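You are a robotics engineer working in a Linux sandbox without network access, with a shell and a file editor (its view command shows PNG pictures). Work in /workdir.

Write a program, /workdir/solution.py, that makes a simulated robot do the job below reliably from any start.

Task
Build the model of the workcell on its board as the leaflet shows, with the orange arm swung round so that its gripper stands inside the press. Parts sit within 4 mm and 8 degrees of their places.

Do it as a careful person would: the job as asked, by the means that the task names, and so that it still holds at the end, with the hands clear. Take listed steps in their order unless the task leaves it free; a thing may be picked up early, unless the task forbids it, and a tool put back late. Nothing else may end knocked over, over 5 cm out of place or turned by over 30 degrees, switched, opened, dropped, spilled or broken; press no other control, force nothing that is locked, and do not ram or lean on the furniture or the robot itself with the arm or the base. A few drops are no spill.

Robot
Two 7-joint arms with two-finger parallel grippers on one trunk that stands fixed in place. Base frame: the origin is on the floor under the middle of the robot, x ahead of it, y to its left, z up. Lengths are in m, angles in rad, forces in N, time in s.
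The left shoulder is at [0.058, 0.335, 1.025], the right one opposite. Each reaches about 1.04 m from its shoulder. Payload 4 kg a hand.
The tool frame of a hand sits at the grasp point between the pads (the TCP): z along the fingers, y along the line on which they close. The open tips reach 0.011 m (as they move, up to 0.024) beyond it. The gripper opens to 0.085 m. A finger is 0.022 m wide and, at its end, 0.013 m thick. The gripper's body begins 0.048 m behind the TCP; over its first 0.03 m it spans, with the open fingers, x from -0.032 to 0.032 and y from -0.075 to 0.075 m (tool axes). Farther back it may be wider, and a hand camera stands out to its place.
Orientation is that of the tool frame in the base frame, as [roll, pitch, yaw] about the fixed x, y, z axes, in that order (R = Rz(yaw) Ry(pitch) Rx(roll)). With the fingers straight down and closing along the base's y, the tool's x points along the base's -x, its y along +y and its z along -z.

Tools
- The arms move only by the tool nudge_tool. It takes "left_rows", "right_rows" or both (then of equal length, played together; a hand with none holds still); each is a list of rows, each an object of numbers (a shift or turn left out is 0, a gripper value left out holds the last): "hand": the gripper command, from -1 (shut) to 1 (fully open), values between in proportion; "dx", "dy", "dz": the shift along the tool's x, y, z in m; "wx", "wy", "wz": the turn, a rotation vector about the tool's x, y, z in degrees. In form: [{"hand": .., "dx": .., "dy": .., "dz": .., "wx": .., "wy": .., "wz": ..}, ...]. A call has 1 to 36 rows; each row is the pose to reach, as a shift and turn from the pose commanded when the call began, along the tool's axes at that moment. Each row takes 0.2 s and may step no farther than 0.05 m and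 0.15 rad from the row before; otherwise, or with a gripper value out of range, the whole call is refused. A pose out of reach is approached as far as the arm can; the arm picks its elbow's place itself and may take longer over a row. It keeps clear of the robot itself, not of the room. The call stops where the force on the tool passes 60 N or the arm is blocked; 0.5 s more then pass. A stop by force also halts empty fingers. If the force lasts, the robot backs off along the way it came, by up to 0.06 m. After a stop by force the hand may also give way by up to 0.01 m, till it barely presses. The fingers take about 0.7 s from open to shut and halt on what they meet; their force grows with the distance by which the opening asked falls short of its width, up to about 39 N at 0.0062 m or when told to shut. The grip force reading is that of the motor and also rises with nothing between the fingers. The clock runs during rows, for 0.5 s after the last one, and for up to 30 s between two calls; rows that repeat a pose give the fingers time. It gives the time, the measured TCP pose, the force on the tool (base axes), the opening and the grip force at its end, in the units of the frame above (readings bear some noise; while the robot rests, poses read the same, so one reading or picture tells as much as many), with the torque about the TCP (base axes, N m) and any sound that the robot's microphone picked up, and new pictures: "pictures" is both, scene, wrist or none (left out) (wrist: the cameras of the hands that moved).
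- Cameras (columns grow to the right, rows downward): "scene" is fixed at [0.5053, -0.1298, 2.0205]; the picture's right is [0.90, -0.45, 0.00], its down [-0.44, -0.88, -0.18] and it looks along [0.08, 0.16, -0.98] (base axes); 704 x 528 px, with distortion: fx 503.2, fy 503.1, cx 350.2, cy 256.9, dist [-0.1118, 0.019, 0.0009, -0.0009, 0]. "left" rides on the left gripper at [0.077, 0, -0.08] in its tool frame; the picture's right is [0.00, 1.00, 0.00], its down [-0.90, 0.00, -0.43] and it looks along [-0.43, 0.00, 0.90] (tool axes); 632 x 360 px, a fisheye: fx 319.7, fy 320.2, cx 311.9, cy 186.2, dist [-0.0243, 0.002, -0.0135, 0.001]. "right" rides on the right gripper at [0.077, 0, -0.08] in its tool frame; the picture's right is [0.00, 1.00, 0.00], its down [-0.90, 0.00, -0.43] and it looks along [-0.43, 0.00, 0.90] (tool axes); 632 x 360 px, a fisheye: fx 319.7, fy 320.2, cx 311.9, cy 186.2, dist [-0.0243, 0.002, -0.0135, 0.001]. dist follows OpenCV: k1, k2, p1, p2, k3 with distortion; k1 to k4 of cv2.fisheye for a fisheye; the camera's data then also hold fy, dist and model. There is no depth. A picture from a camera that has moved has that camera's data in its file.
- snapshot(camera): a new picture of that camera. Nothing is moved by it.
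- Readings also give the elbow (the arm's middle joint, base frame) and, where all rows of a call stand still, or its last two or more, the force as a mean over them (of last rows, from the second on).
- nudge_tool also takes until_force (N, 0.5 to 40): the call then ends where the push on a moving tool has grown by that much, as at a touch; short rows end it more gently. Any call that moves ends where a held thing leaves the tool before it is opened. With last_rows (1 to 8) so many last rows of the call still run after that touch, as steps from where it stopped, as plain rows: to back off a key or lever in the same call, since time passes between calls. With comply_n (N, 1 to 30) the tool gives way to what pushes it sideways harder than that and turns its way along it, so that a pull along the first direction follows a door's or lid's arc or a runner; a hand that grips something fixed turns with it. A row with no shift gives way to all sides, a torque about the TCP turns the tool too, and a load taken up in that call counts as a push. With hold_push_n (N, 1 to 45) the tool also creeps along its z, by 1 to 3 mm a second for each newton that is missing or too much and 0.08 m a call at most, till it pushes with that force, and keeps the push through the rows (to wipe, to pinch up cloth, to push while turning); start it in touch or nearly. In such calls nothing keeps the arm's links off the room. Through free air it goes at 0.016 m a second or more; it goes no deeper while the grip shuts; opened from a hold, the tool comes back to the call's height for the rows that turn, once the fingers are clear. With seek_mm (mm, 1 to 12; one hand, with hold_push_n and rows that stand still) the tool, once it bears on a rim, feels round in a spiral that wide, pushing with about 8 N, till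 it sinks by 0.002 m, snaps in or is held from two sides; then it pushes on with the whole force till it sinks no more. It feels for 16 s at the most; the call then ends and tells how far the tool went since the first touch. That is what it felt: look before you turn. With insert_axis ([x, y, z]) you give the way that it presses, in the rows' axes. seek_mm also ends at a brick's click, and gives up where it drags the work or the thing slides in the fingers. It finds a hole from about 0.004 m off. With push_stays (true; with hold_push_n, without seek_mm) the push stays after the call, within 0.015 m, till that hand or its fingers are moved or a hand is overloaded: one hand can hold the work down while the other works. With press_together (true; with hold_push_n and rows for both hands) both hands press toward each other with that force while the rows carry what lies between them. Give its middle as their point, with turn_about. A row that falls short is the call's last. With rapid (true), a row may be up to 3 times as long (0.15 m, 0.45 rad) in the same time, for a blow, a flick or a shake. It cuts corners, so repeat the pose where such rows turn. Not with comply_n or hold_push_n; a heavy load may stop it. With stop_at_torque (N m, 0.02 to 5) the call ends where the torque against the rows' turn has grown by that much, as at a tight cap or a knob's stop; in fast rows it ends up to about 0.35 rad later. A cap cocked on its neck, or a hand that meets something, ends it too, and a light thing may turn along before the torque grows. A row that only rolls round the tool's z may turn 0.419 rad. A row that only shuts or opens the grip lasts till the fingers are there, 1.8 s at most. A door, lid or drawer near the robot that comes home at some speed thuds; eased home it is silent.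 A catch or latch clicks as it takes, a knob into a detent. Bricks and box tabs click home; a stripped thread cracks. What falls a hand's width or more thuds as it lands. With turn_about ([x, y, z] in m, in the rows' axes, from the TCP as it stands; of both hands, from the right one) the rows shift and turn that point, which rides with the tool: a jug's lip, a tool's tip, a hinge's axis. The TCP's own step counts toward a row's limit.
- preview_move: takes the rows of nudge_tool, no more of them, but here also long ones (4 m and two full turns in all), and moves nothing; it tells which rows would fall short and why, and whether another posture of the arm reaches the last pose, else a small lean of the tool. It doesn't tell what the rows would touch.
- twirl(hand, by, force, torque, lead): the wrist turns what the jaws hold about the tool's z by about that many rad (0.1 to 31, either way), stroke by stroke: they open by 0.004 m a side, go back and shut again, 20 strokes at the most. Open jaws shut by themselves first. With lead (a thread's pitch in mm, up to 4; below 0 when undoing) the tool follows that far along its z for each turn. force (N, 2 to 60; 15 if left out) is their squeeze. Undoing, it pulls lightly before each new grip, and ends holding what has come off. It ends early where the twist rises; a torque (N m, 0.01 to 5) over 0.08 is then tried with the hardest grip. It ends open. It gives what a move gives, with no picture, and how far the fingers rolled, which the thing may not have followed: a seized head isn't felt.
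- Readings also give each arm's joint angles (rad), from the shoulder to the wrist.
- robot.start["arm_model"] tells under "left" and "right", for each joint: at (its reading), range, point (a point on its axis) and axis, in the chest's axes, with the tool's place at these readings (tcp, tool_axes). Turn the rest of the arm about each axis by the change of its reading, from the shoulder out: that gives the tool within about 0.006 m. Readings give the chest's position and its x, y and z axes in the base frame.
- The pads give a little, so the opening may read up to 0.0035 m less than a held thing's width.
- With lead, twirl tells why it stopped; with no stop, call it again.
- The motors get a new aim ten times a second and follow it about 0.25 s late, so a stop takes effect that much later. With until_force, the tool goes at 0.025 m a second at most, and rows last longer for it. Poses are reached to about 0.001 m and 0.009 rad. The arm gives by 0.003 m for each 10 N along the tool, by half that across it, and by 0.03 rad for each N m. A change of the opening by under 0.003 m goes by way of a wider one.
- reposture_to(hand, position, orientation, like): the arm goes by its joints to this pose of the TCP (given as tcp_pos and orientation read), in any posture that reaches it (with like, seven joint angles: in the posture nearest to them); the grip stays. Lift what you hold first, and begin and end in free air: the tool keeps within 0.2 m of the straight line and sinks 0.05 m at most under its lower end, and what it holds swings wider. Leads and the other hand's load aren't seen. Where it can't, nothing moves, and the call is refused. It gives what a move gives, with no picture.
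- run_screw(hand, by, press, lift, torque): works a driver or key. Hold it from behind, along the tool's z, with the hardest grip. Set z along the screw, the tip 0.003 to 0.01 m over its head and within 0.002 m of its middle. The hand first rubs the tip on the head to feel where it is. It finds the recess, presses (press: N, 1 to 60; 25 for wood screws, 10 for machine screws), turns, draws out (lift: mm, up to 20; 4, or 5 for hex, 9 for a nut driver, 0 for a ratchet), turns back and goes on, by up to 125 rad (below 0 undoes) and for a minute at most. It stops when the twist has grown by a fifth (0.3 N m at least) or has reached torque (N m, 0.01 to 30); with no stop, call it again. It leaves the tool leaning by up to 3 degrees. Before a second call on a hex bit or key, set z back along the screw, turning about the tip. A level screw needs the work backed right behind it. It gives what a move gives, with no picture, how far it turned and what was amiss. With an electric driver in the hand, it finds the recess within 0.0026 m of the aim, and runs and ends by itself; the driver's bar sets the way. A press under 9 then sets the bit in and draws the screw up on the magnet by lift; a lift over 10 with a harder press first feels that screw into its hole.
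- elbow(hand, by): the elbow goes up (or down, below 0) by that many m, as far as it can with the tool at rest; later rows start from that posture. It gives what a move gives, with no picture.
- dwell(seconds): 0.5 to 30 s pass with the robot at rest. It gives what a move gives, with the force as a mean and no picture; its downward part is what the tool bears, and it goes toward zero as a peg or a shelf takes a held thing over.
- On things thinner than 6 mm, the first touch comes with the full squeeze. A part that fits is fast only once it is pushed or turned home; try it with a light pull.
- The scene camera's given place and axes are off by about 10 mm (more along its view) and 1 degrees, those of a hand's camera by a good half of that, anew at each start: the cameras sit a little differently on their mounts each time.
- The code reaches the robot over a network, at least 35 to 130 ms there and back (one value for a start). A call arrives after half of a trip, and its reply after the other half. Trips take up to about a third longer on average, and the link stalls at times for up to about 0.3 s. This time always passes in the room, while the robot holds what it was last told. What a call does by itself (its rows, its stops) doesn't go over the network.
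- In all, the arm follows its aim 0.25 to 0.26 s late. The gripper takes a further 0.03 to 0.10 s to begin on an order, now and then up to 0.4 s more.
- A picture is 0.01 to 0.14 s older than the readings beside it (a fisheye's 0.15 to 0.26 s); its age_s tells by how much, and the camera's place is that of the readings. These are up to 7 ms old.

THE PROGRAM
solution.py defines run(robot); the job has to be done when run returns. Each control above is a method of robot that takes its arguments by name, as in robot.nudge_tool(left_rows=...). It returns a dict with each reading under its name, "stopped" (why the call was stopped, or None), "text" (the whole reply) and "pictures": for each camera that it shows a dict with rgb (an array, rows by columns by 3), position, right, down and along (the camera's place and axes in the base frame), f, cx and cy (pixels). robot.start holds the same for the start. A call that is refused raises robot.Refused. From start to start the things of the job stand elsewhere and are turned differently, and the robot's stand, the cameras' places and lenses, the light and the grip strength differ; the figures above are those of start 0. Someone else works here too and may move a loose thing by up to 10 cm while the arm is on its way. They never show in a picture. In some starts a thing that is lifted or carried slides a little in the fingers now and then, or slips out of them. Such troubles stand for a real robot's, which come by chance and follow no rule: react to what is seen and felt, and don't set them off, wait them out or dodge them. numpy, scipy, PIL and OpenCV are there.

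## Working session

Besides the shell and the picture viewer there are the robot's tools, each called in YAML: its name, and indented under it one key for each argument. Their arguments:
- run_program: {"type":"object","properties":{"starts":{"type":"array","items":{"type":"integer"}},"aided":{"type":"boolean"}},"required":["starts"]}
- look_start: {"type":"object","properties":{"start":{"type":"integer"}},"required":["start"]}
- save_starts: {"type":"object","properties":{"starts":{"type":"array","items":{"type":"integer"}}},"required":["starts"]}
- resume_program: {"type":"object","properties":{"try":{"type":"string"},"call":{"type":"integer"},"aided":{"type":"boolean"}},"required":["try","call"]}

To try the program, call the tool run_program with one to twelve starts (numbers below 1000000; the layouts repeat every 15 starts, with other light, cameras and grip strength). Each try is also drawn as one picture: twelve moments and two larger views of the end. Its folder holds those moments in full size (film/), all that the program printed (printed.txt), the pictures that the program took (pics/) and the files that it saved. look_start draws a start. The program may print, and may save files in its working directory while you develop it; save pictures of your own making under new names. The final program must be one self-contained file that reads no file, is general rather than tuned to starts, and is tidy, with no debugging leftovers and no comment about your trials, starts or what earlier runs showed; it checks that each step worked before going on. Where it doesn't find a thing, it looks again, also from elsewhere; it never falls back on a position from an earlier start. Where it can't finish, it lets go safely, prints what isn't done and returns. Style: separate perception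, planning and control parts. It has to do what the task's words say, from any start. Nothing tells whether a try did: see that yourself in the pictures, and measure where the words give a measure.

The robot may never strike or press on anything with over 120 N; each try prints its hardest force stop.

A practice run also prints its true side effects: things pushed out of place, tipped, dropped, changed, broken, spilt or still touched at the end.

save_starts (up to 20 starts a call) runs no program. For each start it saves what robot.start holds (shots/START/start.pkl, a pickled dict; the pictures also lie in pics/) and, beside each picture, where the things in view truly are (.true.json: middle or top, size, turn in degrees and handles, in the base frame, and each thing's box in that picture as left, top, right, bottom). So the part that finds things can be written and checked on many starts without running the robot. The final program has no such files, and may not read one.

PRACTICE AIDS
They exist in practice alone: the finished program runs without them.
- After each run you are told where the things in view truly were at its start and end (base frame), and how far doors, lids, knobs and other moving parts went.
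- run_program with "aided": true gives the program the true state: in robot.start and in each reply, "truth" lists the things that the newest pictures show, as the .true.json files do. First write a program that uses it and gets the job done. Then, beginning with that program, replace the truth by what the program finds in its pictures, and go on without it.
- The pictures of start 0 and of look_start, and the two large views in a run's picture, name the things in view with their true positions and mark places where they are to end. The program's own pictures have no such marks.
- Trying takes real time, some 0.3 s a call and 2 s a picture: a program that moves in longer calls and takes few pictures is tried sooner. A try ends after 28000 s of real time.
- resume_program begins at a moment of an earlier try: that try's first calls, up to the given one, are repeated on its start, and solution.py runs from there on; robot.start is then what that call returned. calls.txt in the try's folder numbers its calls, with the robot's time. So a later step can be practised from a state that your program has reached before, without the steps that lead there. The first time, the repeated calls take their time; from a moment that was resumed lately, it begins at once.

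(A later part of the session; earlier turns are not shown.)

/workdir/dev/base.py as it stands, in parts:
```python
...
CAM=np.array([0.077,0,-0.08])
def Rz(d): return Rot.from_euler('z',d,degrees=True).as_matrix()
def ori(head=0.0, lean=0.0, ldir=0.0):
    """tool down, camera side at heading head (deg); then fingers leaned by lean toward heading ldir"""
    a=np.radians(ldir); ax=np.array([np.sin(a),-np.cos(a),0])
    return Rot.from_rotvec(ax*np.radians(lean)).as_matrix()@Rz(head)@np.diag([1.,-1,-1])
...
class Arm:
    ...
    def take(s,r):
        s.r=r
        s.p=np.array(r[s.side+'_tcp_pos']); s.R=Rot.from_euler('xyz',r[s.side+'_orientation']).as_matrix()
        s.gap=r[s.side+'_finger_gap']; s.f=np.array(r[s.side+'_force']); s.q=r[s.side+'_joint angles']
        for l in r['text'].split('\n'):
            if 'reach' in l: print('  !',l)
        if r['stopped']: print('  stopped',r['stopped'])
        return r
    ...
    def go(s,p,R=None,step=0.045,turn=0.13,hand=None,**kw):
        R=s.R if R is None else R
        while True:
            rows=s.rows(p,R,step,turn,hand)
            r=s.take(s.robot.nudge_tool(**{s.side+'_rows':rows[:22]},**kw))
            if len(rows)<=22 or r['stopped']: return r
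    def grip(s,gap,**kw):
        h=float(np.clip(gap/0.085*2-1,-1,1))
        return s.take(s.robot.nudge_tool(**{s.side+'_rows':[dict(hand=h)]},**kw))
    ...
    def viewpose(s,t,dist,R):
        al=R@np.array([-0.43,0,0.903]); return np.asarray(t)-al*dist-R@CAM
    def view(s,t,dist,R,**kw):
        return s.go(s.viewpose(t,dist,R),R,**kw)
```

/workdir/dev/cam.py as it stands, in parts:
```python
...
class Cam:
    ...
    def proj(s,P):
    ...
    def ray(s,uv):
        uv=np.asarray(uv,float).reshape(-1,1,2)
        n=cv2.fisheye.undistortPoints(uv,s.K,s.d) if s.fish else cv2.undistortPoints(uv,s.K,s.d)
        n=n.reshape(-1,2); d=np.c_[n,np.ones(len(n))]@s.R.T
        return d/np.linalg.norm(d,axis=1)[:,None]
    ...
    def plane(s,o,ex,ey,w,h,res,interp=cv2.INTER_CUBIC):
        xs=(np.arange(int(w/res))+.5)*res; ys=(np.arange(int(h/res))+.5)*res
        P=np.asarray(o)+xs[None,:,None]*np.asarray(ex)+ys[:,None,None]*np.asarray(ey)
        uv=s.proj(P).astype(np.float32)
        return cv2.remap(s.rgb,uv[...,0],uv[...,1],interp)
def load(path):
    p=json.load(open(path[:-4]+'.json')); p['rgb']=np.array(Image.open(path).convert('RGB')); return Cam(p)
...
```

View /workdir/v/a.png

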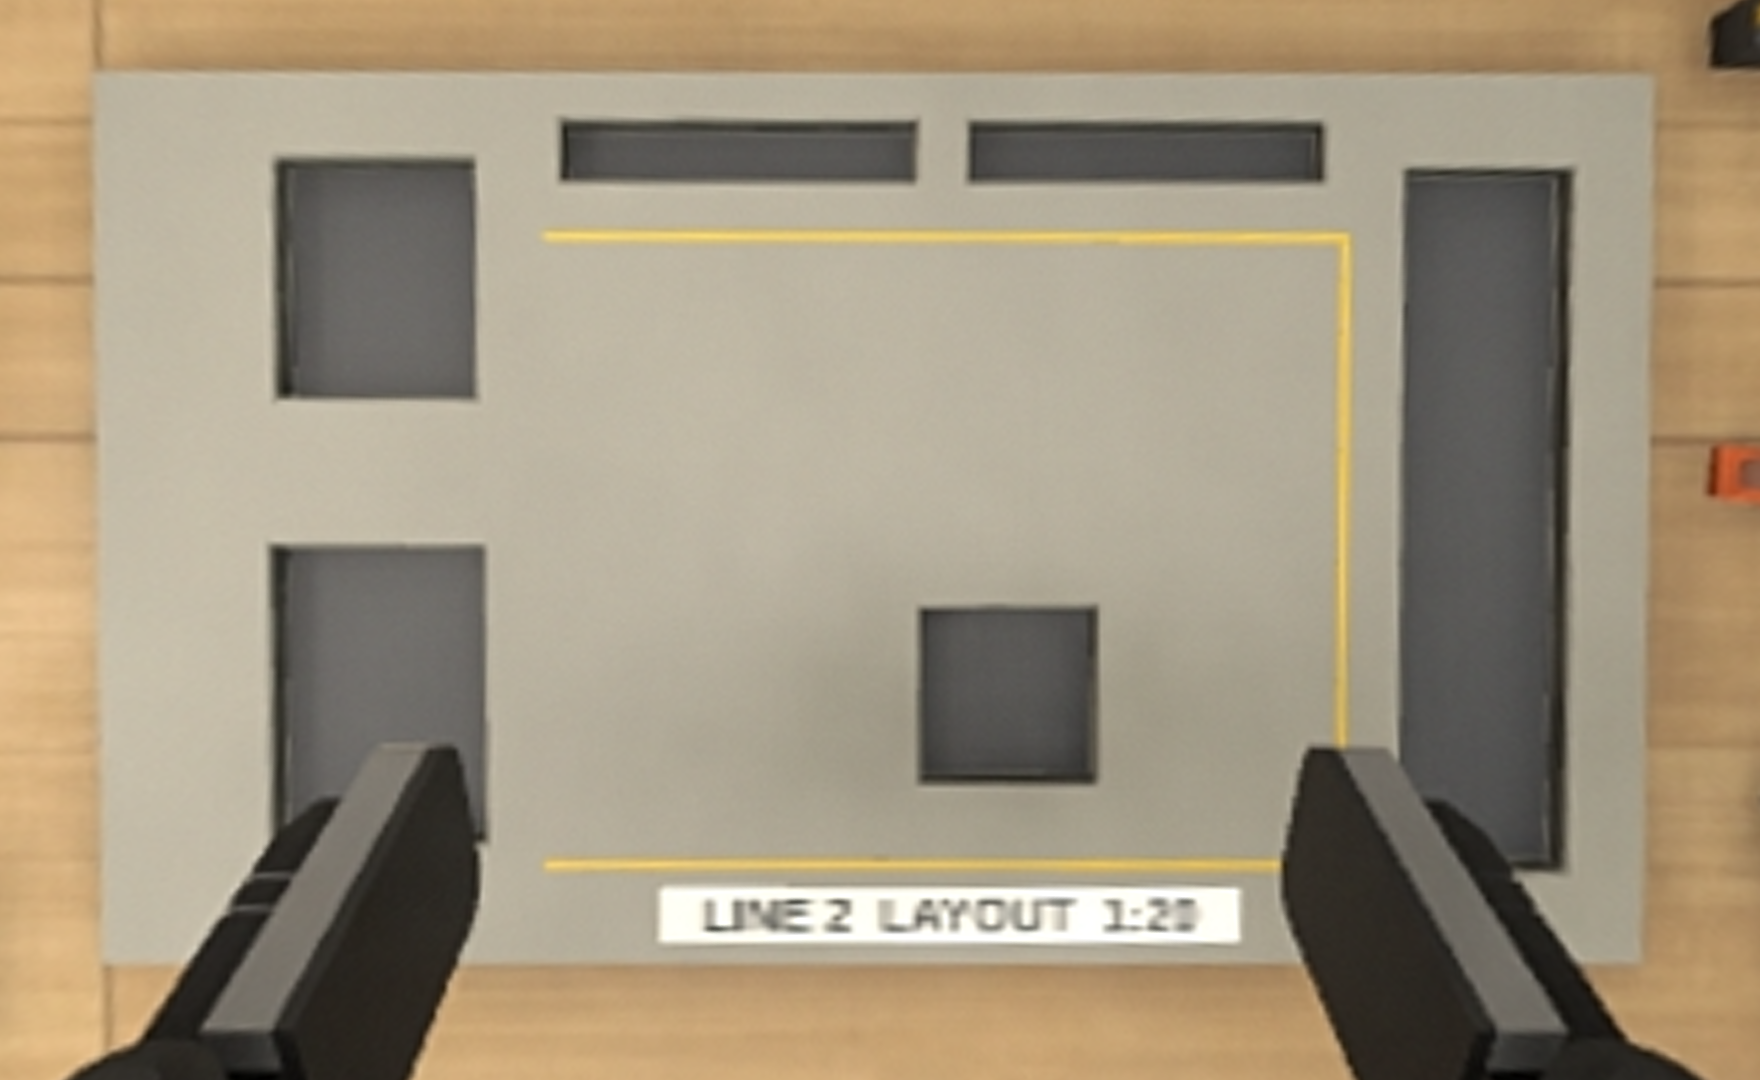

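```bash
cd /workdir/dev; python3 -c "
import cv2,numpy as np
H=cv2.getPerspectiveTransform(np.float32([[95,72],[1653,76],[1641,964],[104,965]]),np.float32([[-200,115],[200,115],[200,-115],[-200,-115]]))
for n,p in dict(vat=[[275,158],[476,400]],press=[[270,545],[486,843]],f1=[[560,120],[917,183]],f2=[[968,121],[1325,183]],conv=[[1405,169],[1565,871]],ped=[[919,605],[1097,784]],label=[[659,886],[1240,943]],yel=[[543,237],[1345,238],[546,864]]).items():
    q=cv2.perspectiveTransform(np.float32([p]),H)[0]; print(n,q.round(1).tolist(),q.mean(0).round(1),abs(q[1]-q[0]).round(1))
"
cat > c2.py <<'E'
from cam import *
import glob,sys
from scipy.optimize import least_squares
from scipy.spatial.transform import Rotation as Rot
from scipy.ndimage import map_coordinates
def adj(c,x):
    import copy
    d=copy.copy(c); d.p=c.p+c.R@x[:3]*1e-3; d.R=c.R@Rot.from_rotvec(x[3:6]*1e-3).as_matrix()
    if len(x)>6:
        d.K=c.K.copy(); d.K[0,0]+=x[6]; d.K[1,1]+=x[6]; d.K[0,2]+=x[7]; d.K[1,2]+=x[8]; d.d=c.d.copy(); d.d[0]+=x[9]*1e-3
    return d
rect0=np.array([[-128,62,52,62],[-127,-45,56,78],[-35,95,92,16],[70,95,92,16],[160,0,42,182],[35,-45,46,46],[0,0,400,230]],float)
def pts(rect):
    P=[];N=[]
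    for r,r0 in zip(rect,rect0):
        for ax in (0,1):
            n=max(3,int(r0[3-ax]/6))
            t=np.linspace(-1,1,n)*(r0[3-ax]/2-3)
            for sg in (-1,1):
                p=np.zeros((n,2)); p[:,ax]=r[ax]+sg*r[2+ax]/2; p[:,1-ax]=r0[1-ax]+t
                nn=np.zeros((n,2)); nn[:,ax]=sg; P.append(p); N.append(nn)
    return np.vstack(P),np.vstack(N)
P0,N0=pts(rect0); outer=(abs(P0[:,0])>199)|(abs(P0[:,1])>114)
def world(P,b):
    a=np.radians(-90+b[3]); c,s=np.cos(a),np.sin(a)
    return np.c_[685+b[0]+c*P[:,0]-s*P[:,1],110+b[1]+s*P[:,0]+c*P[:,1],np.full(len(P),754+b[2])]*1e-3
def run(side,freeK,freeB):
    cams=[load(f) for f in sorted(glob.glob(f'../runs/005_start2/pics/*_{side}.png'))]
    x=np.zeros(10); b=np.zeros(4); rect=rect0.copy()
    for it,rad in enumerate((14,10,6,4,3,2,2,2)):
        M=[]
        P,N=pts(rect)
        for c0 in cams:
            c=adj(c0,x); W=world(P,b); uv=c.proj(W); T=c.proj(world(P+N[:,::-1]*0.5,b))-uv; n=np.c_[-T[:,1],T[:,0]]; n/=np.linalg.norm(n,axis=1)[:,None]
            o=c.proj(world(P+N*0.5,b))-uv; n*=np.sign((n*o).sum(1))[:,None]
            d=W-c.p; dist=np.linalg.norm(d,axis=1)
            ok=(uv[:,0]>40)&(uv[:,0]<592)&(uv[:,1]>10)&(uv[:,1]<350)&(dist<0.3)&~((uv[:,1]>225)&(abs(abs(uv[:,0]-312)-170)<85))&(-d[:,2]/dist>0.55)
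            if it<3: ok&=~outer
            ts=np.arange(-rad,rad+.01,0.25); S=uv[:,None]+n[:,None]*ts[None,:,None]
            g=cv2.GaussianBlur(c.rgb.astype(np.float32),(0,0),0.7)
            pr=map_coordinates(g.mean(2),[S[...,1],S[...,0]],order=3,mode='nearest'); G=np.gradient(pr,axis=1)*4
            pc=map_coordinates(g[...,0]-g[...,2],[S[...,1],S[...,0]],order=3,mode='nearest'); G2=np.gradient(pc,axis=1)*4
            side_seen=((world(P+N,b)-W)*(-d)).sum(1)>0
            G=np.where(outer[:,None],np.where(side_seen[:,None],-G,G2),G)
            k=G.argmax(1); ok&=(G.max(1)>6)&(k>0)&(k<len(ts)-1)
            M.append((c0,np.where(ok)[0],(uv+n*ts[k][:,None])[ok],n[ok]))
        def unpack(v):
            x=np.r_[v[:6],v[6:10]*(freeK and it>3)]; b=v[10:14]*(freeB and it>3); r=rect0.copy(); r[:6]+=v[14:38].reshape(6,4)*(it>2); r[6,2:]+=v[38]*(it>2); return x,b,r
        def res(v):
            x,b,r=unpack(v); W=world(pts(r)[0],b)
            return np.concatenate([((adj(c,x).proj(W[i])-uv)*n).sum(1) for c,i,uv,n in M]+[v*1e-2])
        v=least_squares(res,v if it else np.zeros(39),loss='cauchy',f_scale=max(0.3,rad/6)).x
        x,b,rect=unpack(v); r=res(v)
    print(side,len(r),'med',np.median(abs(r)).round(3),'x',x.round(2),'b',b.round(2)); print(rect.round(2).tolist())
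    k=0; o=[]
    for c,i,uv,n in M: o.append((len(i),float(np.median(abs(r[k:k+len(i)])).round(2)) if len(i) else 0)); k+=len(i)
    print(o)
    return x
if __name__=='__main__':
    for side in ('left','right'):
        for k,b in ((0,0),(0,1),(1,1)): x=run(side,k,b)
E
time python3 c2.py
```

```text
vat [[-154.1999969482422, 93.19999694824219], [-103.0, 31.399999618530273]] [-128.6   62.3] [51.2 61.8]
press [[-156.1999969482422, -6.0], [-100.9000015258789, -83.19999694824219]] [-128.5  -44.6] [55.3 77.2]
f1 [[-81.0999984741211, 103.0999984741211], [10.5, 87.19999694824219]] [-35.3  95.1] [91.7 15.9]
f2 [[23.600000381469727, 103.0999984741211], [115.69999694824219, 87.4000015258789]] [69.6 95.3] [92.  15.6]
conv [[136.3000030517578, 91.0999984741211], [179.8000030517578, -90.5999984741211]] [158.    0.2] [ 43.6 181.7]
ped [[11.300000190734863, -21.399999618530273], [57.70000076293945, -67.9000015258789]] [ 34.5 -44.6] [46.4 46.5]
label [[-56.0, -94.5], [95.19999694824219, -109.4000015258789]] [  19.6 -101.9] [151.2  15. ]
yel [[-85.5999984741211, 73.19999694824219], [120.9000015258789, 73.30000305175781], [-85.30000305175781, -88.69999694824219]] [-16.7  19.3] [2.065e+02 1.000e-01]
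left 653 med 0.238 x [  0.49  -2.58 -10.6  -32.15  -5.72  -0.19  -0.     0.    -0.    -0.  ] b [ 0.  0.  0. -0.]
[[-127.6, 62.64, 51.59, 61.2], [-127.57, -45.45, 56.52, 76.62], [-33.96, 95.4, 91.33, 15.13], [71.59, 95.35, 91.74, 15.18], [160.54, -0.0, 41.72, 182.0], [36.36, -45.26, 45.16, 45.87], [0.0, 0.0, 401.93, 231.93]]
[(0, 0), (230, 0.24), (193, 0.04), (0, 0), (14, 0.49), (4, 0.99), (37, 0.02), (1, 1.81), (0, 0), (0, 0), (32, 0.47), (16, 0.39), (60, 0.54), (20, 0.26), (7, 1.48)]
left 643 med 0.222 x [ -0.14  -2.63 -12.56 -35.53  -3.47   6.89   0.     0.    -0.     0.  ] b [-1.49 -0.26  2.25 -0.39]
[[-127.95, 62.8, 51.83, 61.31], [-128.5, -45.51, 57.62, 77.87], [-34.73, 95.61, 91.39, 15.16], [70.76, 95.55, 91.61, 15.17], [160.61, -0.0, 41.71, 182.0], [36.06, -45.22, 45.27, 45.89], [0.0, 0.0, 402.17, 232.17]]
[(0, 0), (231, 0.24), (184, 0.02), (0, 0), (14, 0.8), (0, 0), (39, 0.22), (6, 0.15), (0, 0), (0, 0), (28, 0.67), (15, 1.1), (64, 0.23), (20, 0.03), (3, 0.14)]
left 639 med 0.203 x [ -0.32  -2.26 -18.15 -39.94 -17.71   2.78   8.31  -6.87   4.53  -0.77] b [ 1.02 -1.46  1.59 -0.17]
[[-128.1, 62.3, 51.94, 61.38], [-128.22, -46.08, 57.42, 76.19], [-34.15, 95.29, 91.97, 15.27], [71.48, 95.24, 91.2, 15.19], [159.1, -0.0, 42.45, 182.0], [36.18, -45.26, 44.91, 45.87], [0.0, 0.0, 401.72, 231.72]]
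[(0, 0), (225, 0.25), (183, 0.13), (0, 0), (0, 0), (2, 1.13), (33, 0.03), (0, 0), (0, 0), (0, 0), (31, 0.3), (15, 0.3), (73, 0.2), (34, 0.11), (4, 0.15)]
right 799 med 0.273 x [ 4.71 -0.68  2.83 -5.81  6.13 -5.83 -0.    0.    0.   -0.  ] b [-0.  0.  0. -0.]
[[-127.51, 60.36, 52.25, 59.64], [-127.57, -44.7, 55.72, 76.52], [-35.42, 92.79, 90.17, 14.88], [69.67, 93.8, 91.97, 15.84], [158.0, 0.18, 42.72, 179.79], [34.55, -44.11, 46.19, 45.12], [0.0, 0.0, 399.12, 229.12]]
[(0, 0), (0, 0), (0, 0), (0, 0), (77, 0.21), (50, 1.25), (42, 1.0), (83, 0.24), (40, 1.5), (13, 0.17), (40, 0.24), (2, 1.68), (0, 0), (0, 0), (0, 0), (19, 0.28), (151, 0.76), (130, 0.23), (113, 0.27)]
right 832 med 0.238 x [ 4.81 -2.93  6.64 -6.64  6.61 -5.57 -0.    0.    0.   -0.  ] b [ 1.95 -0.4  -3.81  0.1 ]
[[-127.44, 60.61, 52.29, 59.67], [-127.67, -44.32, 55.69, 76.46], [-35.3, 92.98, 90.06, 14.85], [69.76, 93.74, 91.9, 15.69], [157.95, -0.11, 42.73, 180.01], [34.28, -44.07, 46.09, 45.13], [0.0, 0.0, 398.72, 228.72]]
[(0, 0), (0, 0), (0, 0), (0, 0), (77, 0.08), (48, 1.18), (42, 1.12), (83, 0.06), (61, 0.07), (10, 0.2), (29, 0.28), (16, 0.54), (0, 0), (0, 0), (0, 0), (19, 0.22), (163, 0.9), (135, 0.22), (110, 0.19)]
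right 888 med 0.265 x [  1.68  -5.87   7.89  13.45  32.15  -2.08   0.97   5.13 -10.24 -19.45] b [ 0.32  0.19 -3.67  0.51]
[[-128.45, 62.89, 51.77, 59.84], [-129.16, -42.3, 54.93, 76.82], [-35.3, 95.08, 91.78, 14.69], [69.84, 95.68, 90.49, 15.78], [157.43, 0.21, 43.17, 180.19], [33.28, -41.41, 45.39, 44.96], [0.0, 0.0, 399.45, 229.45]]
[(0, 0), (0, 0), (0, 0), (0, 0), (75, 0.25), (37, 0.8), (37, 0.49), (83, 0.26), (61, 0.56), (14, 0.24), (39, 0.22), (16, 0.23), (0, 0), (0, 0), (0, 0), (19, 0.26), (213, 0.5), (164, 0.24), (91, 0.25)]
real	0m47.556s
user	1m13.933s
sys	0m0.224s
```

```bash
cd /workdir/dev; cat > c3.py <<'E'
from cam import *
from c2 import adj
import glob,sys,itertools
from scipy.optimize import least_squares
from scipy.spatial.transform import Rotation as Rot
def feats(c):
    # rectify on the table plane
    res=0.0005; o=np.array([1.0,0.7,0.74]); img=c.plane(o,[0,-1,0],[-1,0,0],1.2,0.5,res)
    xs=(np.arange(img.shape[1])+.5)*res; ys=(np.arange(img.shape[0])+.5)*res
    P=o+xs[None,:,None]*np.array([0,-1,0])+ys[:,None,None]*np.array([-1,0,0]); uv=c.proj(P); d=np.linalg.norm(P-c.p,axis=2)
    m=(uv[...,0]>30)&(uv[...,0]<600)&(uv[...,1]>8)&(uv[...,1]<352)&(d<0.42)&~((uv[...,1]>225)&(abs(abs(uv[...,0]-312)-170)<90))
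    g=cv2.cvtColor(img,cv2.COLOR_RGB2GRAY)
    k,de=cv2.SIFT_create(contrastThreshold=0.008).detectAndCompute(g,m.astype(np.uint8))
    if not k: return None
    q=np.array([a.pt for a in k])+.5; W=o+q[:,:1]*res*np.array([0,-1,0])+q[:,1:]*res*np.array([-1,0,0])
    return c.proj(W),de,W
cams=[];F=[];S=[]
for si,side in enumerate(('left','right')):
    for f in sorted(glob.glob(f'../runs/005_start2/pics/*_{side}.png')):
        c=load(f); x=feats(c)
        if x is not None and len(x[0])>5: cams.append(c);F.append(x);S.append(si)
M=[]
bf=cv2.BFMatcher()
for i,j in itertools.combinations(range(len(cams)),2):
    m=[a for a,b in bf.knnMatch(F[i][1],F[j][1],k=2) if a.distance<0.7*b.distance and np.linalg.norm(F[i][2][a.queryIdx]-F[j][2][a.trainIdx])<0.04]
    if len(m)>=6 and np.linalg.norm(cams[i].p-cams[j].p)>0.02: M.append((i,j,F[i][0][[a.queryIdx for a in m]],F[j][0][[a.trainIdx for a in m]]))
print(len(M),sum(len(m[2]) for m in M))
def res(v,K,pp=None):
    X=v[:20].reshape(2,10).copy(); X[:,6:]*=K
    C=[adj(c,X[s]+(0 if pp is None else np.r_[v[20:].reshape(-1,6)[n],0,0,0,0])) for n,(c,s) in enumerate(zip(cams,S))]; out=[]
    for i,j,a,b in M:
        ra,rb=C[i].ray(a),C[j].ray(b); t=C[j].p-C[i].p
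        na=np.cross(t,ra); nb=np.cross(t,rb)
        e=(na*rb).sum(1)/np.sqrt((na**2).sum(1)+(nb**2).sum(1))*320
        out.append(e)
    return np.concatenate(out+[v[:20]*1e-2]+([v[20:]*0.3] if pp else []))
v=np.zeros(20)
for K,fs in ((0,3),(0,1),(0,.3),(1,.3)):
    v=least_squares(res,v,args=(K,),loss='cauchy',f_scale=fs).x; r=res(v,K); print(K,np.median(abs(r)).round(3),v.reshape(2,10).round(2))
E
time python3 c3.py
```

```text
191 4488
0 0.823 [[ -0.57   0.95  -8.66 -15.75   0.9   -2.41   0.     0.    -0.    -0.  ]
 [  6.06  -0.6    4.29  -4.44   3.88   0.91   0.     0.     0.     0.  ]]
0 0.798 [[ -0.24   1.06  -8.77 -15.54  -0.78  -2.67  -0.     0.    -0.    -0.  ]
 [  6.01  -0.32   4.59  -3.01   4.3    0.68   0.     0.     0.     0.  ]]
0 0.782 [[ -0.16   1.34  -9.15 -14.02  -1.81  -2.57  -0.    -0.     0.     0.  ]
 [  5.85   0.22   4.68  -0.38   4.89   0.13   0.     0.     0.     0.  ]]
1 0.682 [[  0.     0.87  -6.85 -12.12  -4.49  -2.99  -3.66  -0.6   -1.35  11.47]
 [  5.75  -0.8    4.28  11.28 -26.04  -1.38  -2.27  -9.27  -4.84  14.48]]
real	0m57.679s
user	1m9.957s
sys	0m7.882s
```

```bash
cd /workdir; cat dev/base.py > solution.py; cat >> solution.py <<'E'

def run(robot):
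    np.set_printoptions(suppress=True,precision=4,linewidth=200)
    L=Arm(robot,'left'); Rr=Arm(robot,'right')
    Rr.go([0.45,-0.4,1.1],ori(0))
    L.go([0.5,0.4,1.05],ori(0))
    log=[]
    def shot(A,tag):
        r=robot.snapshot(camera=A.side); p=r['pictures'][A.side]
        cp=A.p+A.R@CAM
        print(tag,'tcp',A.p,'cam-nominal',(p['position']-cp)*1e3,'rot',Rot.from_matrix(np.array([p['right'],p['down'],p['along']])@A.R@np.array([[0,1,0],[-0.903,0,-0.4296],[-0.4296,0,0.903]]).T).as_rotvec()*1e3,p['age_s'])
        log.append((A.side,tag,A.p,A.R,A.q,p))
    for A,y0 in ((L,0.17),(Rr,0.04)):
        for k,(t,d,R) in enumerate((((0.70,y0,0.754),0.24,ori(0,25,0)),((0.70,y0,0.754),0.17,ori(0,25,0)),((0.68,y0,0.754),0.2,ori(90,15,0)),((0.68,y0,0.754),0.2,ori(-90,15,0)),((0.68,y0,0.754),0.2,ori(0,50,0)),((0.66,y0,0.754),0.2,ori(0,0,0)),((0.68,y0,0.754),0.2,ori(45,25,45)),((0.68,y0,0.754),0.2,ori(-45,25,-45)),((0.75,0.11,0.754),0.17,ori(0,30,0)),((0.64,0.11,0.754),0.17,ori(0,25,0)))):
            p=A.viewpose(t,d,R); A.go(p,R)
            print('err',(A.p-p)*1e3,Rot.from_matrix(A.R@R.T).as_rotvec()*1e3,A.q)
            if k<3: shot(A,'at once')
            A.take(robot.dwell(seconds=1.0))
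            print('err',(A.p-p)*1e3,Rot.from_matrix(A.R@R.T).as_rotvec()*1e3)
            shot(A,'rest')
            if k<2:
                A.take(robot.dwell(seconds=2.0)); shot(A,'long')
        A.go([0.5,0.4 if A is L else -0.4,1.05],ori(0))
    pickle.dump(log,open('log.pkl','wb'))
E
```

```text
(no output)
```

run_program:
  starts: [2]

```text
start 2: the program ran to its end; ended at 118 s after 82 calls; force stops 0; side effects: none; picture: runs/006_start2/film.png
truly, at the start (base frame, m): model press middle [0.731, 0.419, 0.8], turned -93.0 degrees; model press crown middle [0.628, 0.518, 0.75], turned -82.0 degrees; model cabinet middle [0.57, 0.387, 0.76], turned -105.0 degrees; model vat middle [0.75, 0.532, 0.789], turned -104.0 degrees; model conveyor middle [0.669, -0.353, 0.767], turned -98.0 degrees; model fence middle [0.843, 0.444, 0.79], turned -103.0 degrees; model fence middle [0.813, -0.158, 0.79], turned -90.0 degrees; model pedestal middle [0.605, -0.16, 0.761], turned -55.0 degrees; orange model arm middle [0.606, -0.25, 0.777], turned -88.0 degrees; orange model forearm middle [0.692, -0.177, 0.748], turned -96.0 degrees; model gripper middle [0.755, -0.186, 0.746], turned -92.0 degrees; layout board middle [0.685, 0.11, 0.747], turned -90.0 degrees
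truly, at the end (base frame, m): model press middle [0.731, 0.419, 0.8], turned -93.0 degrees; model press crown middle [0.628, 0.518, 0.75], turned -82.0 degrees; model cabinet middle [0.57, 0.387, 0.76], turned -105.0 degrees; model vat middle [0.75, 0.532, 0.789], turned -104.0 degrees; model conveyor middle [0.669, -0.353, 0.767], turned -98.0 degrees; model fence middle [0.843, 0.444, 0.79], turned -103.0 degrees; model fence middle [0.813, -0.158, 0.79], turned -90.0 degrees; model pedestal middle [0.605, -0.16, 0.761], turned -55.0 degrees; orange model arm middle [0.606, -0.25, 0.777], turned -88.0 degrees; orange model forearm middle [0.692, -0.177, 0.748], turned -96.0 degrees; model gripper middle [0.755, -0.186, 0.746], turned -92.0 degrees
  1.0804] 0.182
err [-0.2987 -0.4    -1.7745] [-5.0662 -0.6804  2.6347]
rest tcp [0.6651 0.0396 0.8172] cam-nominal [ 0.8961 -1.1269 -0.8691] rot [ 0.6539 -1.5264  1.031 ] 0.205
long tcp [0.6651 0.0396 0.8172] cam-nominal [ 0.8961 -1.1269 -0.8691] rot [ 0.6538 -1.526   0.981 ] 0.206
err [ 0.7372 -2.1     0.6279] [ 1.0004  0.2048 -3.7962] [0.447, 1.018, -0.478, 0.965, 0.649, 1.082, 0.618]
at once tcp [0.6547 0.0469 0.8518] cam-nominal [-0.0026  0.6993  0.1447] rot [ 2.9055  1.2827 -2.1484] 0.209
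err [-0.0628 -1.5     0.4279] [-0.9996  0.2086 -3.7964]
rest tcp [0.6539 0.0475 0.8516] cam-nominal [ 2.6968 -0.1552 -1.8013] rot [-0.2866  0.2193 -1.3074] 0.199
err [-0.6628 -0.8     0.3279] [-1.989  -3.7991  5.8001] [0.698, 0.934, 0.195, 1.054, -0.01, 0.941, -2.157]
err [-0.7628 -0.8     0.5279] [-0.9905 -2.7967  6.7977]
rest tcp [0.6532 0.0302 0.8517] cam-nominal [-0.602  -0.0368 -0.8929] rot [0.0035 0.822  1.0447] 0.196
err [ 0.679   2.3    -0.9588] [ 1.0265  0.661  -5.7803] [1.375, 1.04, 0.843, 1.74, 0.721, 0.045, -1.772]
err [ 0.779   2.3    -1.0588] [ 1.6702  0.6571 -7.0145]
rest tcp [0.6095 0.0423 0.8245] cam-nominal [ 0.9167 -0.898   0.4839] rot [ 1.2066  0.0891 -0.3396] 0.192
err [0.1 0.3 0.9] [ 0.6206 -6.9976  8.002 ] [0.527, 1.241, -0.14, 0.321, 0.134, 1.58, -0.562]
err [0.3 1.2 0.8] [-4.5656 -6.0206  8.9862]
rest tcp [0.6693 0.0412 0.8554] cam-nominal [ 0.2878 -2.1561 -0.3597] rot [ 2.7538 -0.2003  0.5761] 0.179
err [-0.6048 -1.7048  0.6219] [ 0.7879  1.2544 -2.7253] [0.26, 0.855, -0.375, 1.367, 0.271, 0.55, 0.127]
err [-0.6048 -2.4048  0.2219] [ 2.0782  2.5288 -6.8804]
rest tcp [0.6551 0.0133 0.8492] cam-nominal [ 0.5217  0.6558 -1.2338] rot [0.8702 0.7974 3.9705] 0.206
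err [0.6952 0.0048 0.2219] [-1.3103  4.5899  4.4621] [0.846, 1.197, 0.346, 0.545, 0.115, 1.396, -1.52]
err [0.9952 0.1048 0.4219] [1.3804 4.7324 7.3075]
rest tcp [0.6567 0.0644 0.8494] cam-nominal [-0.4215  1.0955  0.4109] rot [-1.7677 -0.4977 -1.6468] 0.188
err [-1.2675 -0.3     0.4885] [-3.1088  1.6066 -6.7938] [0.799, 1.107, 0.197, 0.897, 0.251, 0.771, -0.897]
err [-0.3675  0.1    -0.8115] [-0.5225 -2.3992 -8.2969]
rest tcp [0.7095 0.1101 0.8149] cam-nominal [ 0.3754 -0.236   1.2542] rot [ 0.7566  1.4334 -0.444 ] 0.195
err [-1.3987  2.1     0.9255] [ 1.4462 -1.6648  4.6743] [0.913, 0.942, 0.197, 1.215, 0.241, 0.703, -0.979]
err [-0.5987  2.1     0.9255] [-0.5377  0.3315  2.7496]
rest tcp [0.6048 0.1121 0.8199] cam-nominal [-0.4108 -1.4554 -1.3343] rot [ 2.0411  1.0529 -0.4428] 0.194
```

```bash
cd /workdir; head -60 runs/006_start2/printed.txt | cut -c1-170; ls runs/006_start2
```

```text
err [-2.2649 -2.4     0.417 ] [2.3408 9.3358 4.0847] [0.387, 0.642, 0.096, 1.581, 0.155, 0.52, -0.445]
at once tcp [0.6637 0.1676 0.8894] cam-nominal [-1.7555 -0.4035 -0.5057] rot [ 0.1428 -2.2111 -1.6128] 0.231
err [-1.7649 -1.7     0.417 ] [2.3491 1.3347 3.0941]
rest tcp [0.6642 0.1683 0.8894] cam-nominal [-0.3166 -0.6648  0.002 ] rot [-0.6617  0.4135 -0.4004] 0.23
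long tcp [0.6642 0.1684 0.8894] cam-nominal [-0.3166 -0.7648 -0.098 ] rot [-0.5618  0.4637 -0.4005] 0.232
err [ 0.2013  0.6    -0.3745] [-1.4585 -5.6633 -6.6772] [0.4, 0.752, 0.122, 1.655, 0.166, 0.321, -0.469]
at once tcp [0.6656 0.1706 0.8186] cam-nominal [-0.8805 -2.3151  1.3516] rot [0.841  1.428  1.8849] 0.25
err [-0.0987  0.5    -0.3745] [-1.4532 -3.6633 -6.6757]
rest tcp [0.6653 0.1705 0.8186] cam-nominal [-0.7909 -2.2139  1.5226] rot [-0.8604  1.0263  1.9828] 0.25
long tcp [0.6653 0.1705 0.8186] cam-nominal [-0.7909 -2.2139  1.4226] rot [-0.8604  1.0263  1.9828] 0.251
err [0.1372 1.8    0.6279] [2.9949 3.2115 3.2085] [0.546, 0.768, 0.461, 1.475, -0.382, 0.731, -1.559]
at once tcp [0.6541 0.1808 0.8518] cam-nominal [ 0.5035  0.1983 -0.8707] rot [2.1884 2.3104 1.4528] 0.24
err [0.0372 1.7    0.4279] [0.9994 6.2068 0.2068]
rest tcp [0.654  0.1807 0.8516] cam-nominal [ 0.2412 -0.3184 -0.6781] rot [-0.165  -0.7917  0.6573] 0.25
err [-0.5628 -1.6     0.0279] [-4.0013  3.2051  0.7899] [0.126, 0.778, -0.333, 1.436, 0.468, 0.756, 0.918]
err [-0.4628 -1.7     0.1279] [-1.9981  3.2079 -1.2069]
rest tcp [0.6535 0.1593 0.8513] cam-nominal [-0.2499  0.9205 -0.1939] rot [ 0.5833 -0.1945 -0.0242] 0.234
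err [ 1.679   1.8    -0.0588] [-2.2993 -5.3365 -1.7583] [0.859, 0.815, 0.545, 2.208, -0.148, -0.569, -0.466]
err [1.579  1.9    0.1412] [ 1.0151 -5.3364 -0.7772]
rest tcp [0.6103 0.1719 0.8257] cam-nominal [-1.322  -0.7973 -0.9439] rot [ 1.8283 -0.7081  0.632 ] 0.253
err [-1.6 -0.1 -0.4] [-1.5972  2.9976  3.0024] [0.279, 0.925, 0.059, 1.018, -0.054, 1.204, -0.229]
err [-1.7  0.7 -0.8] [-1.6026  4.9968  4.004 ]
rest tcp [0.6673 0.1707 0.8538] cam-nominal [-0.0979  0.063   0.0861] rot [ 1.8691 -0.4318  0.4651] 0.24
err [ 1.2952 -0.6048  0.5219] [-1.1316 -3.4777 -6.9192] [0.756, 0.873, 0.485, 1.34, 0.063, 0.838, -1.276]
err [ 1.0952 -1.1048  0.2219] [-1.836  -2.7701 -5.9176]
rest tcp [0.6568 0.1446 0.8492] cam-nominal [-1.4987 -1.3818 -0.1698] rot [-2.1416  0.081   1.0475] 0.234
err [-1.1048 -0.0952  1.2219] [ 6.5183 -3.218   3.5989] [-0.22, 0.777, -0.511, 1.602, 0.183, 0.483, 0.539]
err [-1.0048  0.3048  0.9219] [ 3.8866 -2.0013  2.3363]
rest tcp [0.6547 0.1946 0.8499] cam-nominal [-1.4887  0.188  -1.8974] rot [ 0.9669 -0.5939  1.9211] 0.252
err [ 0.2325  0.     -0.8115] [-3.1219  7.5972 -0.7845] [0.567, 0.859, 0.265, 1.494, 0.028, 0.332, -0.464]
err [ 0.2325  0.2    -0.8115] [-2.2496  6.5988 -1.2889]
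rest tcp [0.7101 0.1102 0.8149] cam-nominal [-1.4947 -1.0074 -0.3034] rot [ 2.0859  2.7165 -0.8993] 0.235
err [-0.7987 -1.      0.1255] [-1.4345 -6.6691  1.3221] [0.688, 0.716, 0.305, 1.775, 0.023, 0.279, -0.518]
err [ 1.0013 -0.2     0.1255] [ 0.5403 -3.6671  2.2514]
rest tcp [0.6064 0.1098 0.8191] cam-nominal [-0.6908 -0.8238 -0.2775] rot [ 0.0938 -1.9339  1.1425] 0.234
err [0.0351 2.1    1.417 ] [1.4362 4.3352 4.6699] [0.641, 0.857, -0.042, 1.14, 0.396, 0.833, -0.881]
at once tcp [0.666  0.0421 0.8904] cam-nominal [ 1.3687 -2.1183 -1.2893] rot [ 1.2412 -0.763  -0.3807] 0.204
err [-1.2649  1.4    -0.483 ] [0.5312 4.3331 3.2493]
rest tcp [0.6647 0.0414 0.8885] cam-nominal [ 2.369  -1.4619  0.3106] rot [ 1.2422 -0.2229  1.0469] 0.181
long tcp [0.6647 0.0414 0.8885] cam-nominal [ 2.369  -1.4619  0.3106] rot [ 1.2422 -0.2229  1.0469] 0.182
err [-0.4987 -0.3    -2.0745] [-5.0662 -0.6804  2.6347] [0.663, 0.941, 0.007, 1.218, 0.422, 0.677, -0.948]
at once tcp [0.6649 0.0397 0.8169] cam-nominal [ 0.9961 -1.1269 -0.8691] rot [ 0.8543 -1.8264  1.0804] 0.182
err [-0.2987 -0.4    -1.7745] [-5.0662 -0.6804  2.6347]
rest tcp [0.6651 0.0396 0.8172] cam-nominal [ 0.8961 -1.1269 -0.8691] rot [ 0.6539 -1.5264  1.031 ] 0.205
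long tcp [0.6651 0.0396 0.8172] cam-nominal [ 0.8961 -1.1269 -0.8691] rot [ 0.6538 -1.526   0.981 ] 0.206
err [ 0.7372 -2.1     0.6279] [ 1.0004  0.2048 -3.7962] [0.447, 1.018, -0.478, 0.965, 0.649, 1.082, 0.618]
at once tcp [0.6547 0.0469 0.8518] cam-nominal [-0.0026  0.6993  0.1447] rot [ 2.9055  1.2827 -2.1484] 0.209
err [-0.0628 -1.5     0.4279] [-0.9996  0.2086 -3.7964]
rest tcp [0.6539 0.0475 0.8516] cam-nominal [ 2.6968 -0.1552 -1.8013] rot [-0.2866  0.2193 -1.3074] 0.199
err [-0.6628 -0.8     0.3279] [-1.989  -3.7991  5.8001] [0.698, 0.934, 0.195, 1.054, -0.01, 0.941, -2.157]
err [-0.7628 -0.8     0.5279] [-0.9905 -2.7967  6.7977]
rest tcp [0.6532 0.0302 0.8517] cam-nominal [-0.602  -0.0368 -0.8929] rot [0.0035 0.822  1.0447] 0.196
err [ 0.679   2.3    -0.9588] [ 1.0265  0.661  -5.7803] [1.375, 1.04, 0.843, 1.74, 0.721, 0.045, -1.772]
err [ 0.779   2.3    -1.0588] [ 1.6702  0.6571 -7.0145]
rest tcp [0.6095 0.0423 0.8245] cam-nominal [ 0.9167 -0.898   0.4839] rot [ 1.2066  0.0891 -0.3396] 0.192
err [0.1 0.3 0.9] [ 0.6206 -6.9976  8.002 ] [0.527, 1.241, -0.14, 0.321, 0.134, 1.58, -0.562]
err [0.3 1.2 0.8] [-4.5656 -6.0206  8.9862]
rest tcp [0.6693 0.0412 0.8554] cam-nominal [ 0.2878 -2.1561 -0.3597] rot [ 2.7538 -0.2003  0.5761] 0.179
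err [-0.6048 -1.7048  0.6219] [ 0.7879  1.2544 -2.7253] [0.26, 0.855, -0.375, 1.367, 0.271, 0.55, 0.127]
err [-0.6048 -2.4048  0.2219] [ 2.0782  2.5288 -6.8804]
calls.txt
film
film.png
log.pkl
pics
printed.txt
solution.py
```

```bash
cd /workdir/dev; cat > c4.py <<'E'
from cam import *
from c2 import adj,pts,world,rect0,outer
import pickle
from scipy.optimize import least_squares
from scipy.spatial.transform import Rotation as Rot
from scipy.ndimage import map_coordinates
np.set_printoptions(suppress=True,precision=2,linewidth=200)
log=[l for l in pickle.load(open('../runs/006_start2/log.pkl','rb')) if l[1]=='rest']
X0=dict(left=[-0.2,1.2,-9,-15,0,-2.6],right=[6,-0.3,4.5,-3,4.3,0.7])
rect=np.array([[-128.5,62.3,51.5,61.5],[-128.5,-44.8,55.5,77.5],[-35,95,91.5,15.5],[70,95,91.5,15.5],[158,0,43.5,181.5],[35,-45,45.5,45.5],[0,0,400,230]],float)
b=np.zeros(4)
cams=[Cam(l[5]) for l in log]; X=np.array([X0[l[0]] for l in log],float); K=np.zeros((2,4)); S=[l[0]=='right' for l in log]
def match(c,rect,rad,useouter):
    P,N=pts(rect)
    W=world(P,b); uv=c.proj(W); T=c.proj(world(P+N[:,::-1]*0.5,b))-uv; n=np.c_[-T[:,1],T[:,0]]; n/=np.linalg.norm(n,axis=1)[:,None]
    o=c.proj(world(P+N*0.5,b))-uv; n*=np.sign((n*o).sum(1))[:,None]
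    d=W-c.p; dist=np.linalg.norm(d,axis=1)
    ok=(uv[:,0]>40)&(uv[:,0]<592)&(uv[:,1]>6)&(uv[:,1]<350)&(dist<0.33)&~((uv[:,1]>225)&(abs(abs(uv[:,0]-312)-170)<85))&(-d[:,2]/dist>0.5)
    if not useouter: ok&=~outer
    ts=np.arange(-rad,rad+.01,0.1); S=uv[:,None]+n[:,None]*ts[None,:,None]
    g=cv2.GaussianBlur(c.rgb.astype(np.float32),(0,0),0.7)
    pr=map_coordinates(g.mean(2),[S[...,1],S[...,0]],order=3,mode='nearest'); G=np.gradient(pr,axis=1)*10
    pc=map_coordinates(g[...,0]-g[...,2],[S[...,1],S[...,0]],order=3,mode='nearest'); G2=np.gradient(pc,axis=1)*10
    side_seen=((world(P+N,b)-W)*(-d)).sum(1)>0
    G=np.where(outer[:,None],np.where(side_seen[:,None],-G,G2),G)
    k=G.argmax(1); ok&=(G.max(1)>6)&(k>0)&(k<len(ts)-1)
    return np.where(ok)[0],(uv+n*ts[k][:,None])[ok],n[ok]
for it,rad in enumerate((6,4,2.5,2,2,2)):
    M=[match(adj(c,np.r_[x,K[int(s)]]),rect,rad,it>0) for c,x,s in zip(cams,X,S)]
    n=len(cams)
    def un(v):
        r=rect.copy(); r[:6]+=v[6*n:6*n+24].reshape(6,4)*(it>1); return v[:6*n].reshape(n,6),r,v[6*n+24:].reshape(2,4)*(it>3)
    def res(v):
        X,r,K=un(v); W=world(pts(r)[0],b)
        return np.concatenate([((adj(c,np.r_[x,K[int(s)]]).proj(W[i])-uv)*nn).sum(1) for c,x,s,(i,uv,nn) in zip(cams,X,S,M)]+[v*1e-3])
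    v=least_squares(res,np.r_[X.ravel(),np.zeros(24),K.ravel()],loss='soft_l1',f_scale=max(.25,rad/10),max_nfev=15).x
    r=res(v); X,rect,K=un(v); print(it,len(r),np.median(abs(r)),K.ravel())
    if it==3: X3=X.copy(); print(rect)
print(rect)
Rc=np.array([[0,1,0],[-0.903,0,-0.4296],[-0.4296,0,0.903]]).T
out=[]
for l,c,x in zip(log,cams,X3):
    t=adj(c,x); R=l[3]@Rc; p=l[2]+l[3]@np.array([0.077,0,-0.08])
    y=np.r_[R.T@(t.p-p)*1e3,Rot.from_matrix(R.T@t.R).as_rotvec()*1e3]
    print(l[0],x,'   via tcp',y); out.append(np.r_[x,y])
out=np.array(out)
for sl in (slice(0,10),slice(10,20)): print(out[sl].mean(0),'\n',out[sl].std(0))
pickle.dump([(adj(c,x).p,adj(c,x).R) for c,x in zip(cams,X3)],open('c4.pkl','wb'))
E
time python3 c4.py
```

```text
0 3212 0.2120171746799714 [0. 0. 0. 0. 0. 0. 0. 0.]
1 4807 0.2989414529802737 [0. 0. 0. 0. 0. 0. 0. 0.]
2 4800 0.12541987436773983 [0. 0. 0. 0. 0. 0. 0. 0.]
3 4807 0.10618205684097168 [0. 0. 0. 0. 0. 0. 0. 0.]
[[-127.48   61.7    51.05   61.04]
 [-127.44  -44.85   55.     76.96]
 [ -34.83   94.53   90.88   15.11]
 [  69.66   94.53   91.03   15.07]
 [ 157.38    0.01   42.95  180.4 ]
 [  34.87  -44.81   45.44   45.36]
 [   0.      0.    400.    230.  ]]
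4 4807 0.1088899766912381 [ 0.35  0.05 -0.18 -0.06 -0.36  0.52  0.05  1.26]
5 4808 0.10346727514590365 [ 0.42  0.03 -0.16 -0.13 -0.39  0.51  0.07  1.33]
[[-127.51   61.7    51.04   61.03]
 [-127.47  -44.84   54.99   76.96]
 [ -34.84   94.55   90.92   15.12]
 [  69.68   94.54   91.05   15.06]
 [ 157.41   -0.01   42.92  180.38]
 [  34.89  -44.82   45.45   45.36]
 [   0.      0.    400.    230.  ]]
left [ -0.22   0.04  -9.46 -18.56  -1.95  -1.46]    via tcp [  0.44   0.37  -9.46 -17.9   -2.37  -1.06]
left [ -1.05  -0.52  -8.98 -19.81  -0.67  -0.76]    via tcp [  1.18   0.27 -10.5  -18.95  -1.67  -2.76]
left [  0.58   0.81  -9.28 -18.45  -2.85  -3.88]    via tcp [  0.63   0.79  -8.5  -18.29  -2.05  -4.53]
left [ -0.96  -0.    -9.16 -19.18   1.08  -2.25]    via tcp [ -0.67   0.77  -8.66 -19.76   1.27  -2.23]
left [ -0.61  -1.67  -9.99 -22.34   0.23   0.84]    via tcp [  0.18  -0.1   -9.69 -24.17   0.95   0.22]
left [ -0.01  -0.23  -9.24 -17.     0.78  -1.69]    via tcp [ -0.07  -0.12  -9.27 -18.87   1.22  -2.15]
left [ -0.73  -1.17  -9.95 -20.29  -0.55  -0.35]    via tcp [ -0.8    0.89  -9.76 -18.15  -0.62  -1.4 ]
left [ -0.95  -1.63 -10.45 -20.74  -0.82  -2.36]    via tcp [ -0.03  -0.46  -8.55 -21.71  -0.2   -4.27]
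left [ -0.95  -0.58  -9.47 -17.04   0.76  -1.78]    via tcp [  0.08   0.91  -9.27 -19.12  -1.97  -0.91]
left [ -1.24  -0.39  -9.25 -20.63  -1.12  -0.73]    via tcp [ -0.44   0.3   -8.97 -20.73   0.83  -1.85]
right [ 4.01  2.96  3.75  2.31  3.45 -0.04]    via tcp [ 5.48  0.6   3.4   1.07  3.68 -1.09]
right [ 4.99  1.67  1.85 -1.44  2.46  0.07]    via tcp [ 6.12  0.76  2.71 -2.1   3.99 -0.96]
right [ 4.67  1.11  1.14 -1.89  3.29 -2.28]    via tcp [ 6.81  0.2   3.41 -1.6   3.07 -0.97]
right [ 4.92  2.51  4.37  0.28  6.35 -1.16]    via tcp [ 5.74  2.17  5.    0.28  5.52 -2.2 ]
right [ 5.82 -0.52  2.99 -5.5   4.49 -1.74]    via tcp [ 6.71 -1.55  2.93 -6.7   4.4  -1.4 ]
right [ 4.87  1.52  3.66  0.92  1.21 -0.26]    via tcp [ 7.03  1.12  3.88 -1.83  1.41 -0.84]
right [ 5.52  0.75  2.47 -0.05  1.55 -0.22]    via tcp [ 5.42 -0.11  3.7  -0.92  0.76 -4.2 ]
right [ 6.36  1.26  3.91 -0.56  2.12 -1.49]    via tcp [5.88 2.34 3.51 1.21 2.62 0.16]
right [ 6.19  2.45  3.34  1.96  2.9  -2.36]    via tcp [ 6.41  1.97  2.13  1.21  1.46 -1.92]
right [ 6.    1.46  1.91  0.67  1.25 -2.08]    via tcp [ 7.45  1.87  3.25 -1.37  0.19 -1.64]
[ -0.61  -0.53  -9.52 -19.4   -0.51  -1.44   0.05   0.36  -9.26 -19.76  -0.46  -2.09] 
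 [0.54 0.74 0.44 1.61 1.2  1.22 0.57 0.45 0.6  1.85 1.4  1.4 ]
[ 5.33  1.52  2.94 -0.33  2.91 -1.16  6.3   0.94  3.39 -1.07  2.71 -1.51] 
 [0.72 0.94 1.   2.14 1.52 0.92 0.65 1.16 0.72 2.25 1.64 1.09]
real	0m19.069s
user	0m28.381s
sys	0m0.268s
```

```bash
cd /workdir
cat dev/base.py > solution.py; cat >> solution.py <<'E'

def tip(g): return 0.011+0.0545*(np.sqrt(1-((g/2-0.0044)/0.0572)**2)-0.746)
def run(robot):
    np.set_printoptions(suppress=True,precision=4,linewidth=200)
    L=Arm(robot,'left'); Rr=Arm(robot,'right')
    T={}
    def upd(r):
        for t in r.get('truth',[]) if isinstance(r.get('truth'),list) else r['truth']['things']: T[t['name']]=t
    print(type(robot.start['truth']))
    upd(robot.start)
    Rr.go([0.45,-0.4,1.1],ori(0)); L.go([0.5,0.4,1.05],ori(0))
    log=[]
    def shot(A,tag,H=None):
        robot.dwell(seconds=0.5)
        r=robot.snapshot(camera=A.side); upd(r); log.append((A.side,tag,r['pictures'][A.side],r['truth'],None if H is None else (H.p,H.R,H.gap)))
    jobs=[(Rr,'orange model arm',(0.0,0,0.055),180,0,0.05),(Rr,'orange model forearm',(-0.005,0,0.022),180,0,0.045),(Rr,'model gripper',(-0.005,0,0.026),180,0,0.045),
          (Rr,'model pedestal',(0,0,0.032),180,0,0.07),(L,'model press crown',(0,0,0.028),90,0,0.08)]
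    for A,name,g,hd,lean,op in jobs:
        B=L if A is Rr else Rr; sg=1 if A is L else -1
        upd(robot.snapshot(camera='scene'))
        t=T[name]; c=np.array(t['centre']); c[2]=0.74
        if name=='model gripper': g=(0.01,0,0.026)
        p=c+Rz(t['yaw'])@g; h=t['yaw']+hd; R=ori(h,lean,h)
        A.go([p[0]-0.04,p[1],0.93],R,hand=op/0.0425-1); A.go(p+[0,0,0.07],R); shot(A,name+' pre'); print(name,t,T[name])
        A.go(p,R,step=0.02); A.grip(0); print('gap',A.gap,A.r[A.side+'_grip_force'])
        f0=robot.dwell(seconds=2)[A.side+'_force']
        A.go(p+[0,0,0.05],step=0.02); print('weight',np.array(robot.dwell(seconds=2)[A.side+'_force']),f0); shot(A,name+' held',A)
        A.go([p[0]-0.04,p[1],0.98])
        S=np.array([0.6,0.0,1.0]); A.go(S,ori(0))
        RB=ori(sg*90,-0+100,sg*90) 
        RB=ori(sg*70,105,sg*70)
        B.go([0.55,-sg*0.3,1.0],ori(sg*70,60,sg*70)); 
        RB=ori(sg*80,108,sg*80)
        B.view(S+[0,0,-0.025],0.19,RB)
        shot(B,name+' side',A)
        A.go(S,ori(sg*90)); shot(B,name+' end',A)
        A.go(S,ori(sg*45)); shot(B,name+' diag',A)
        A.go(S+[0,0,-0.01],ori(0,55,-sg*90)); shot(B,name+' under',A)
        A.go(S,ori(0))
        B.go([0.55,-sg*0.3,1.0],ori(sg*70,60,sg*70)); B.go([0.5,-sg*0.4,1.05],ori(0))
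        A.go([p[0]-0.04,p[1],0.95],R); A.go(p+[0,0,0.02],R); A.go(p+[0,0,-0.002],R,until_force=4); A.grip(op); A.go(p+[0,0,0.08]); A.go([p[0]-0.05,p[1],0.95])
        A.go([0.5,sg*0.4,1.05],ori(0))
        pickle.dump(log,open('log.pkl','wb'))
E
```

```text
(no output)
```

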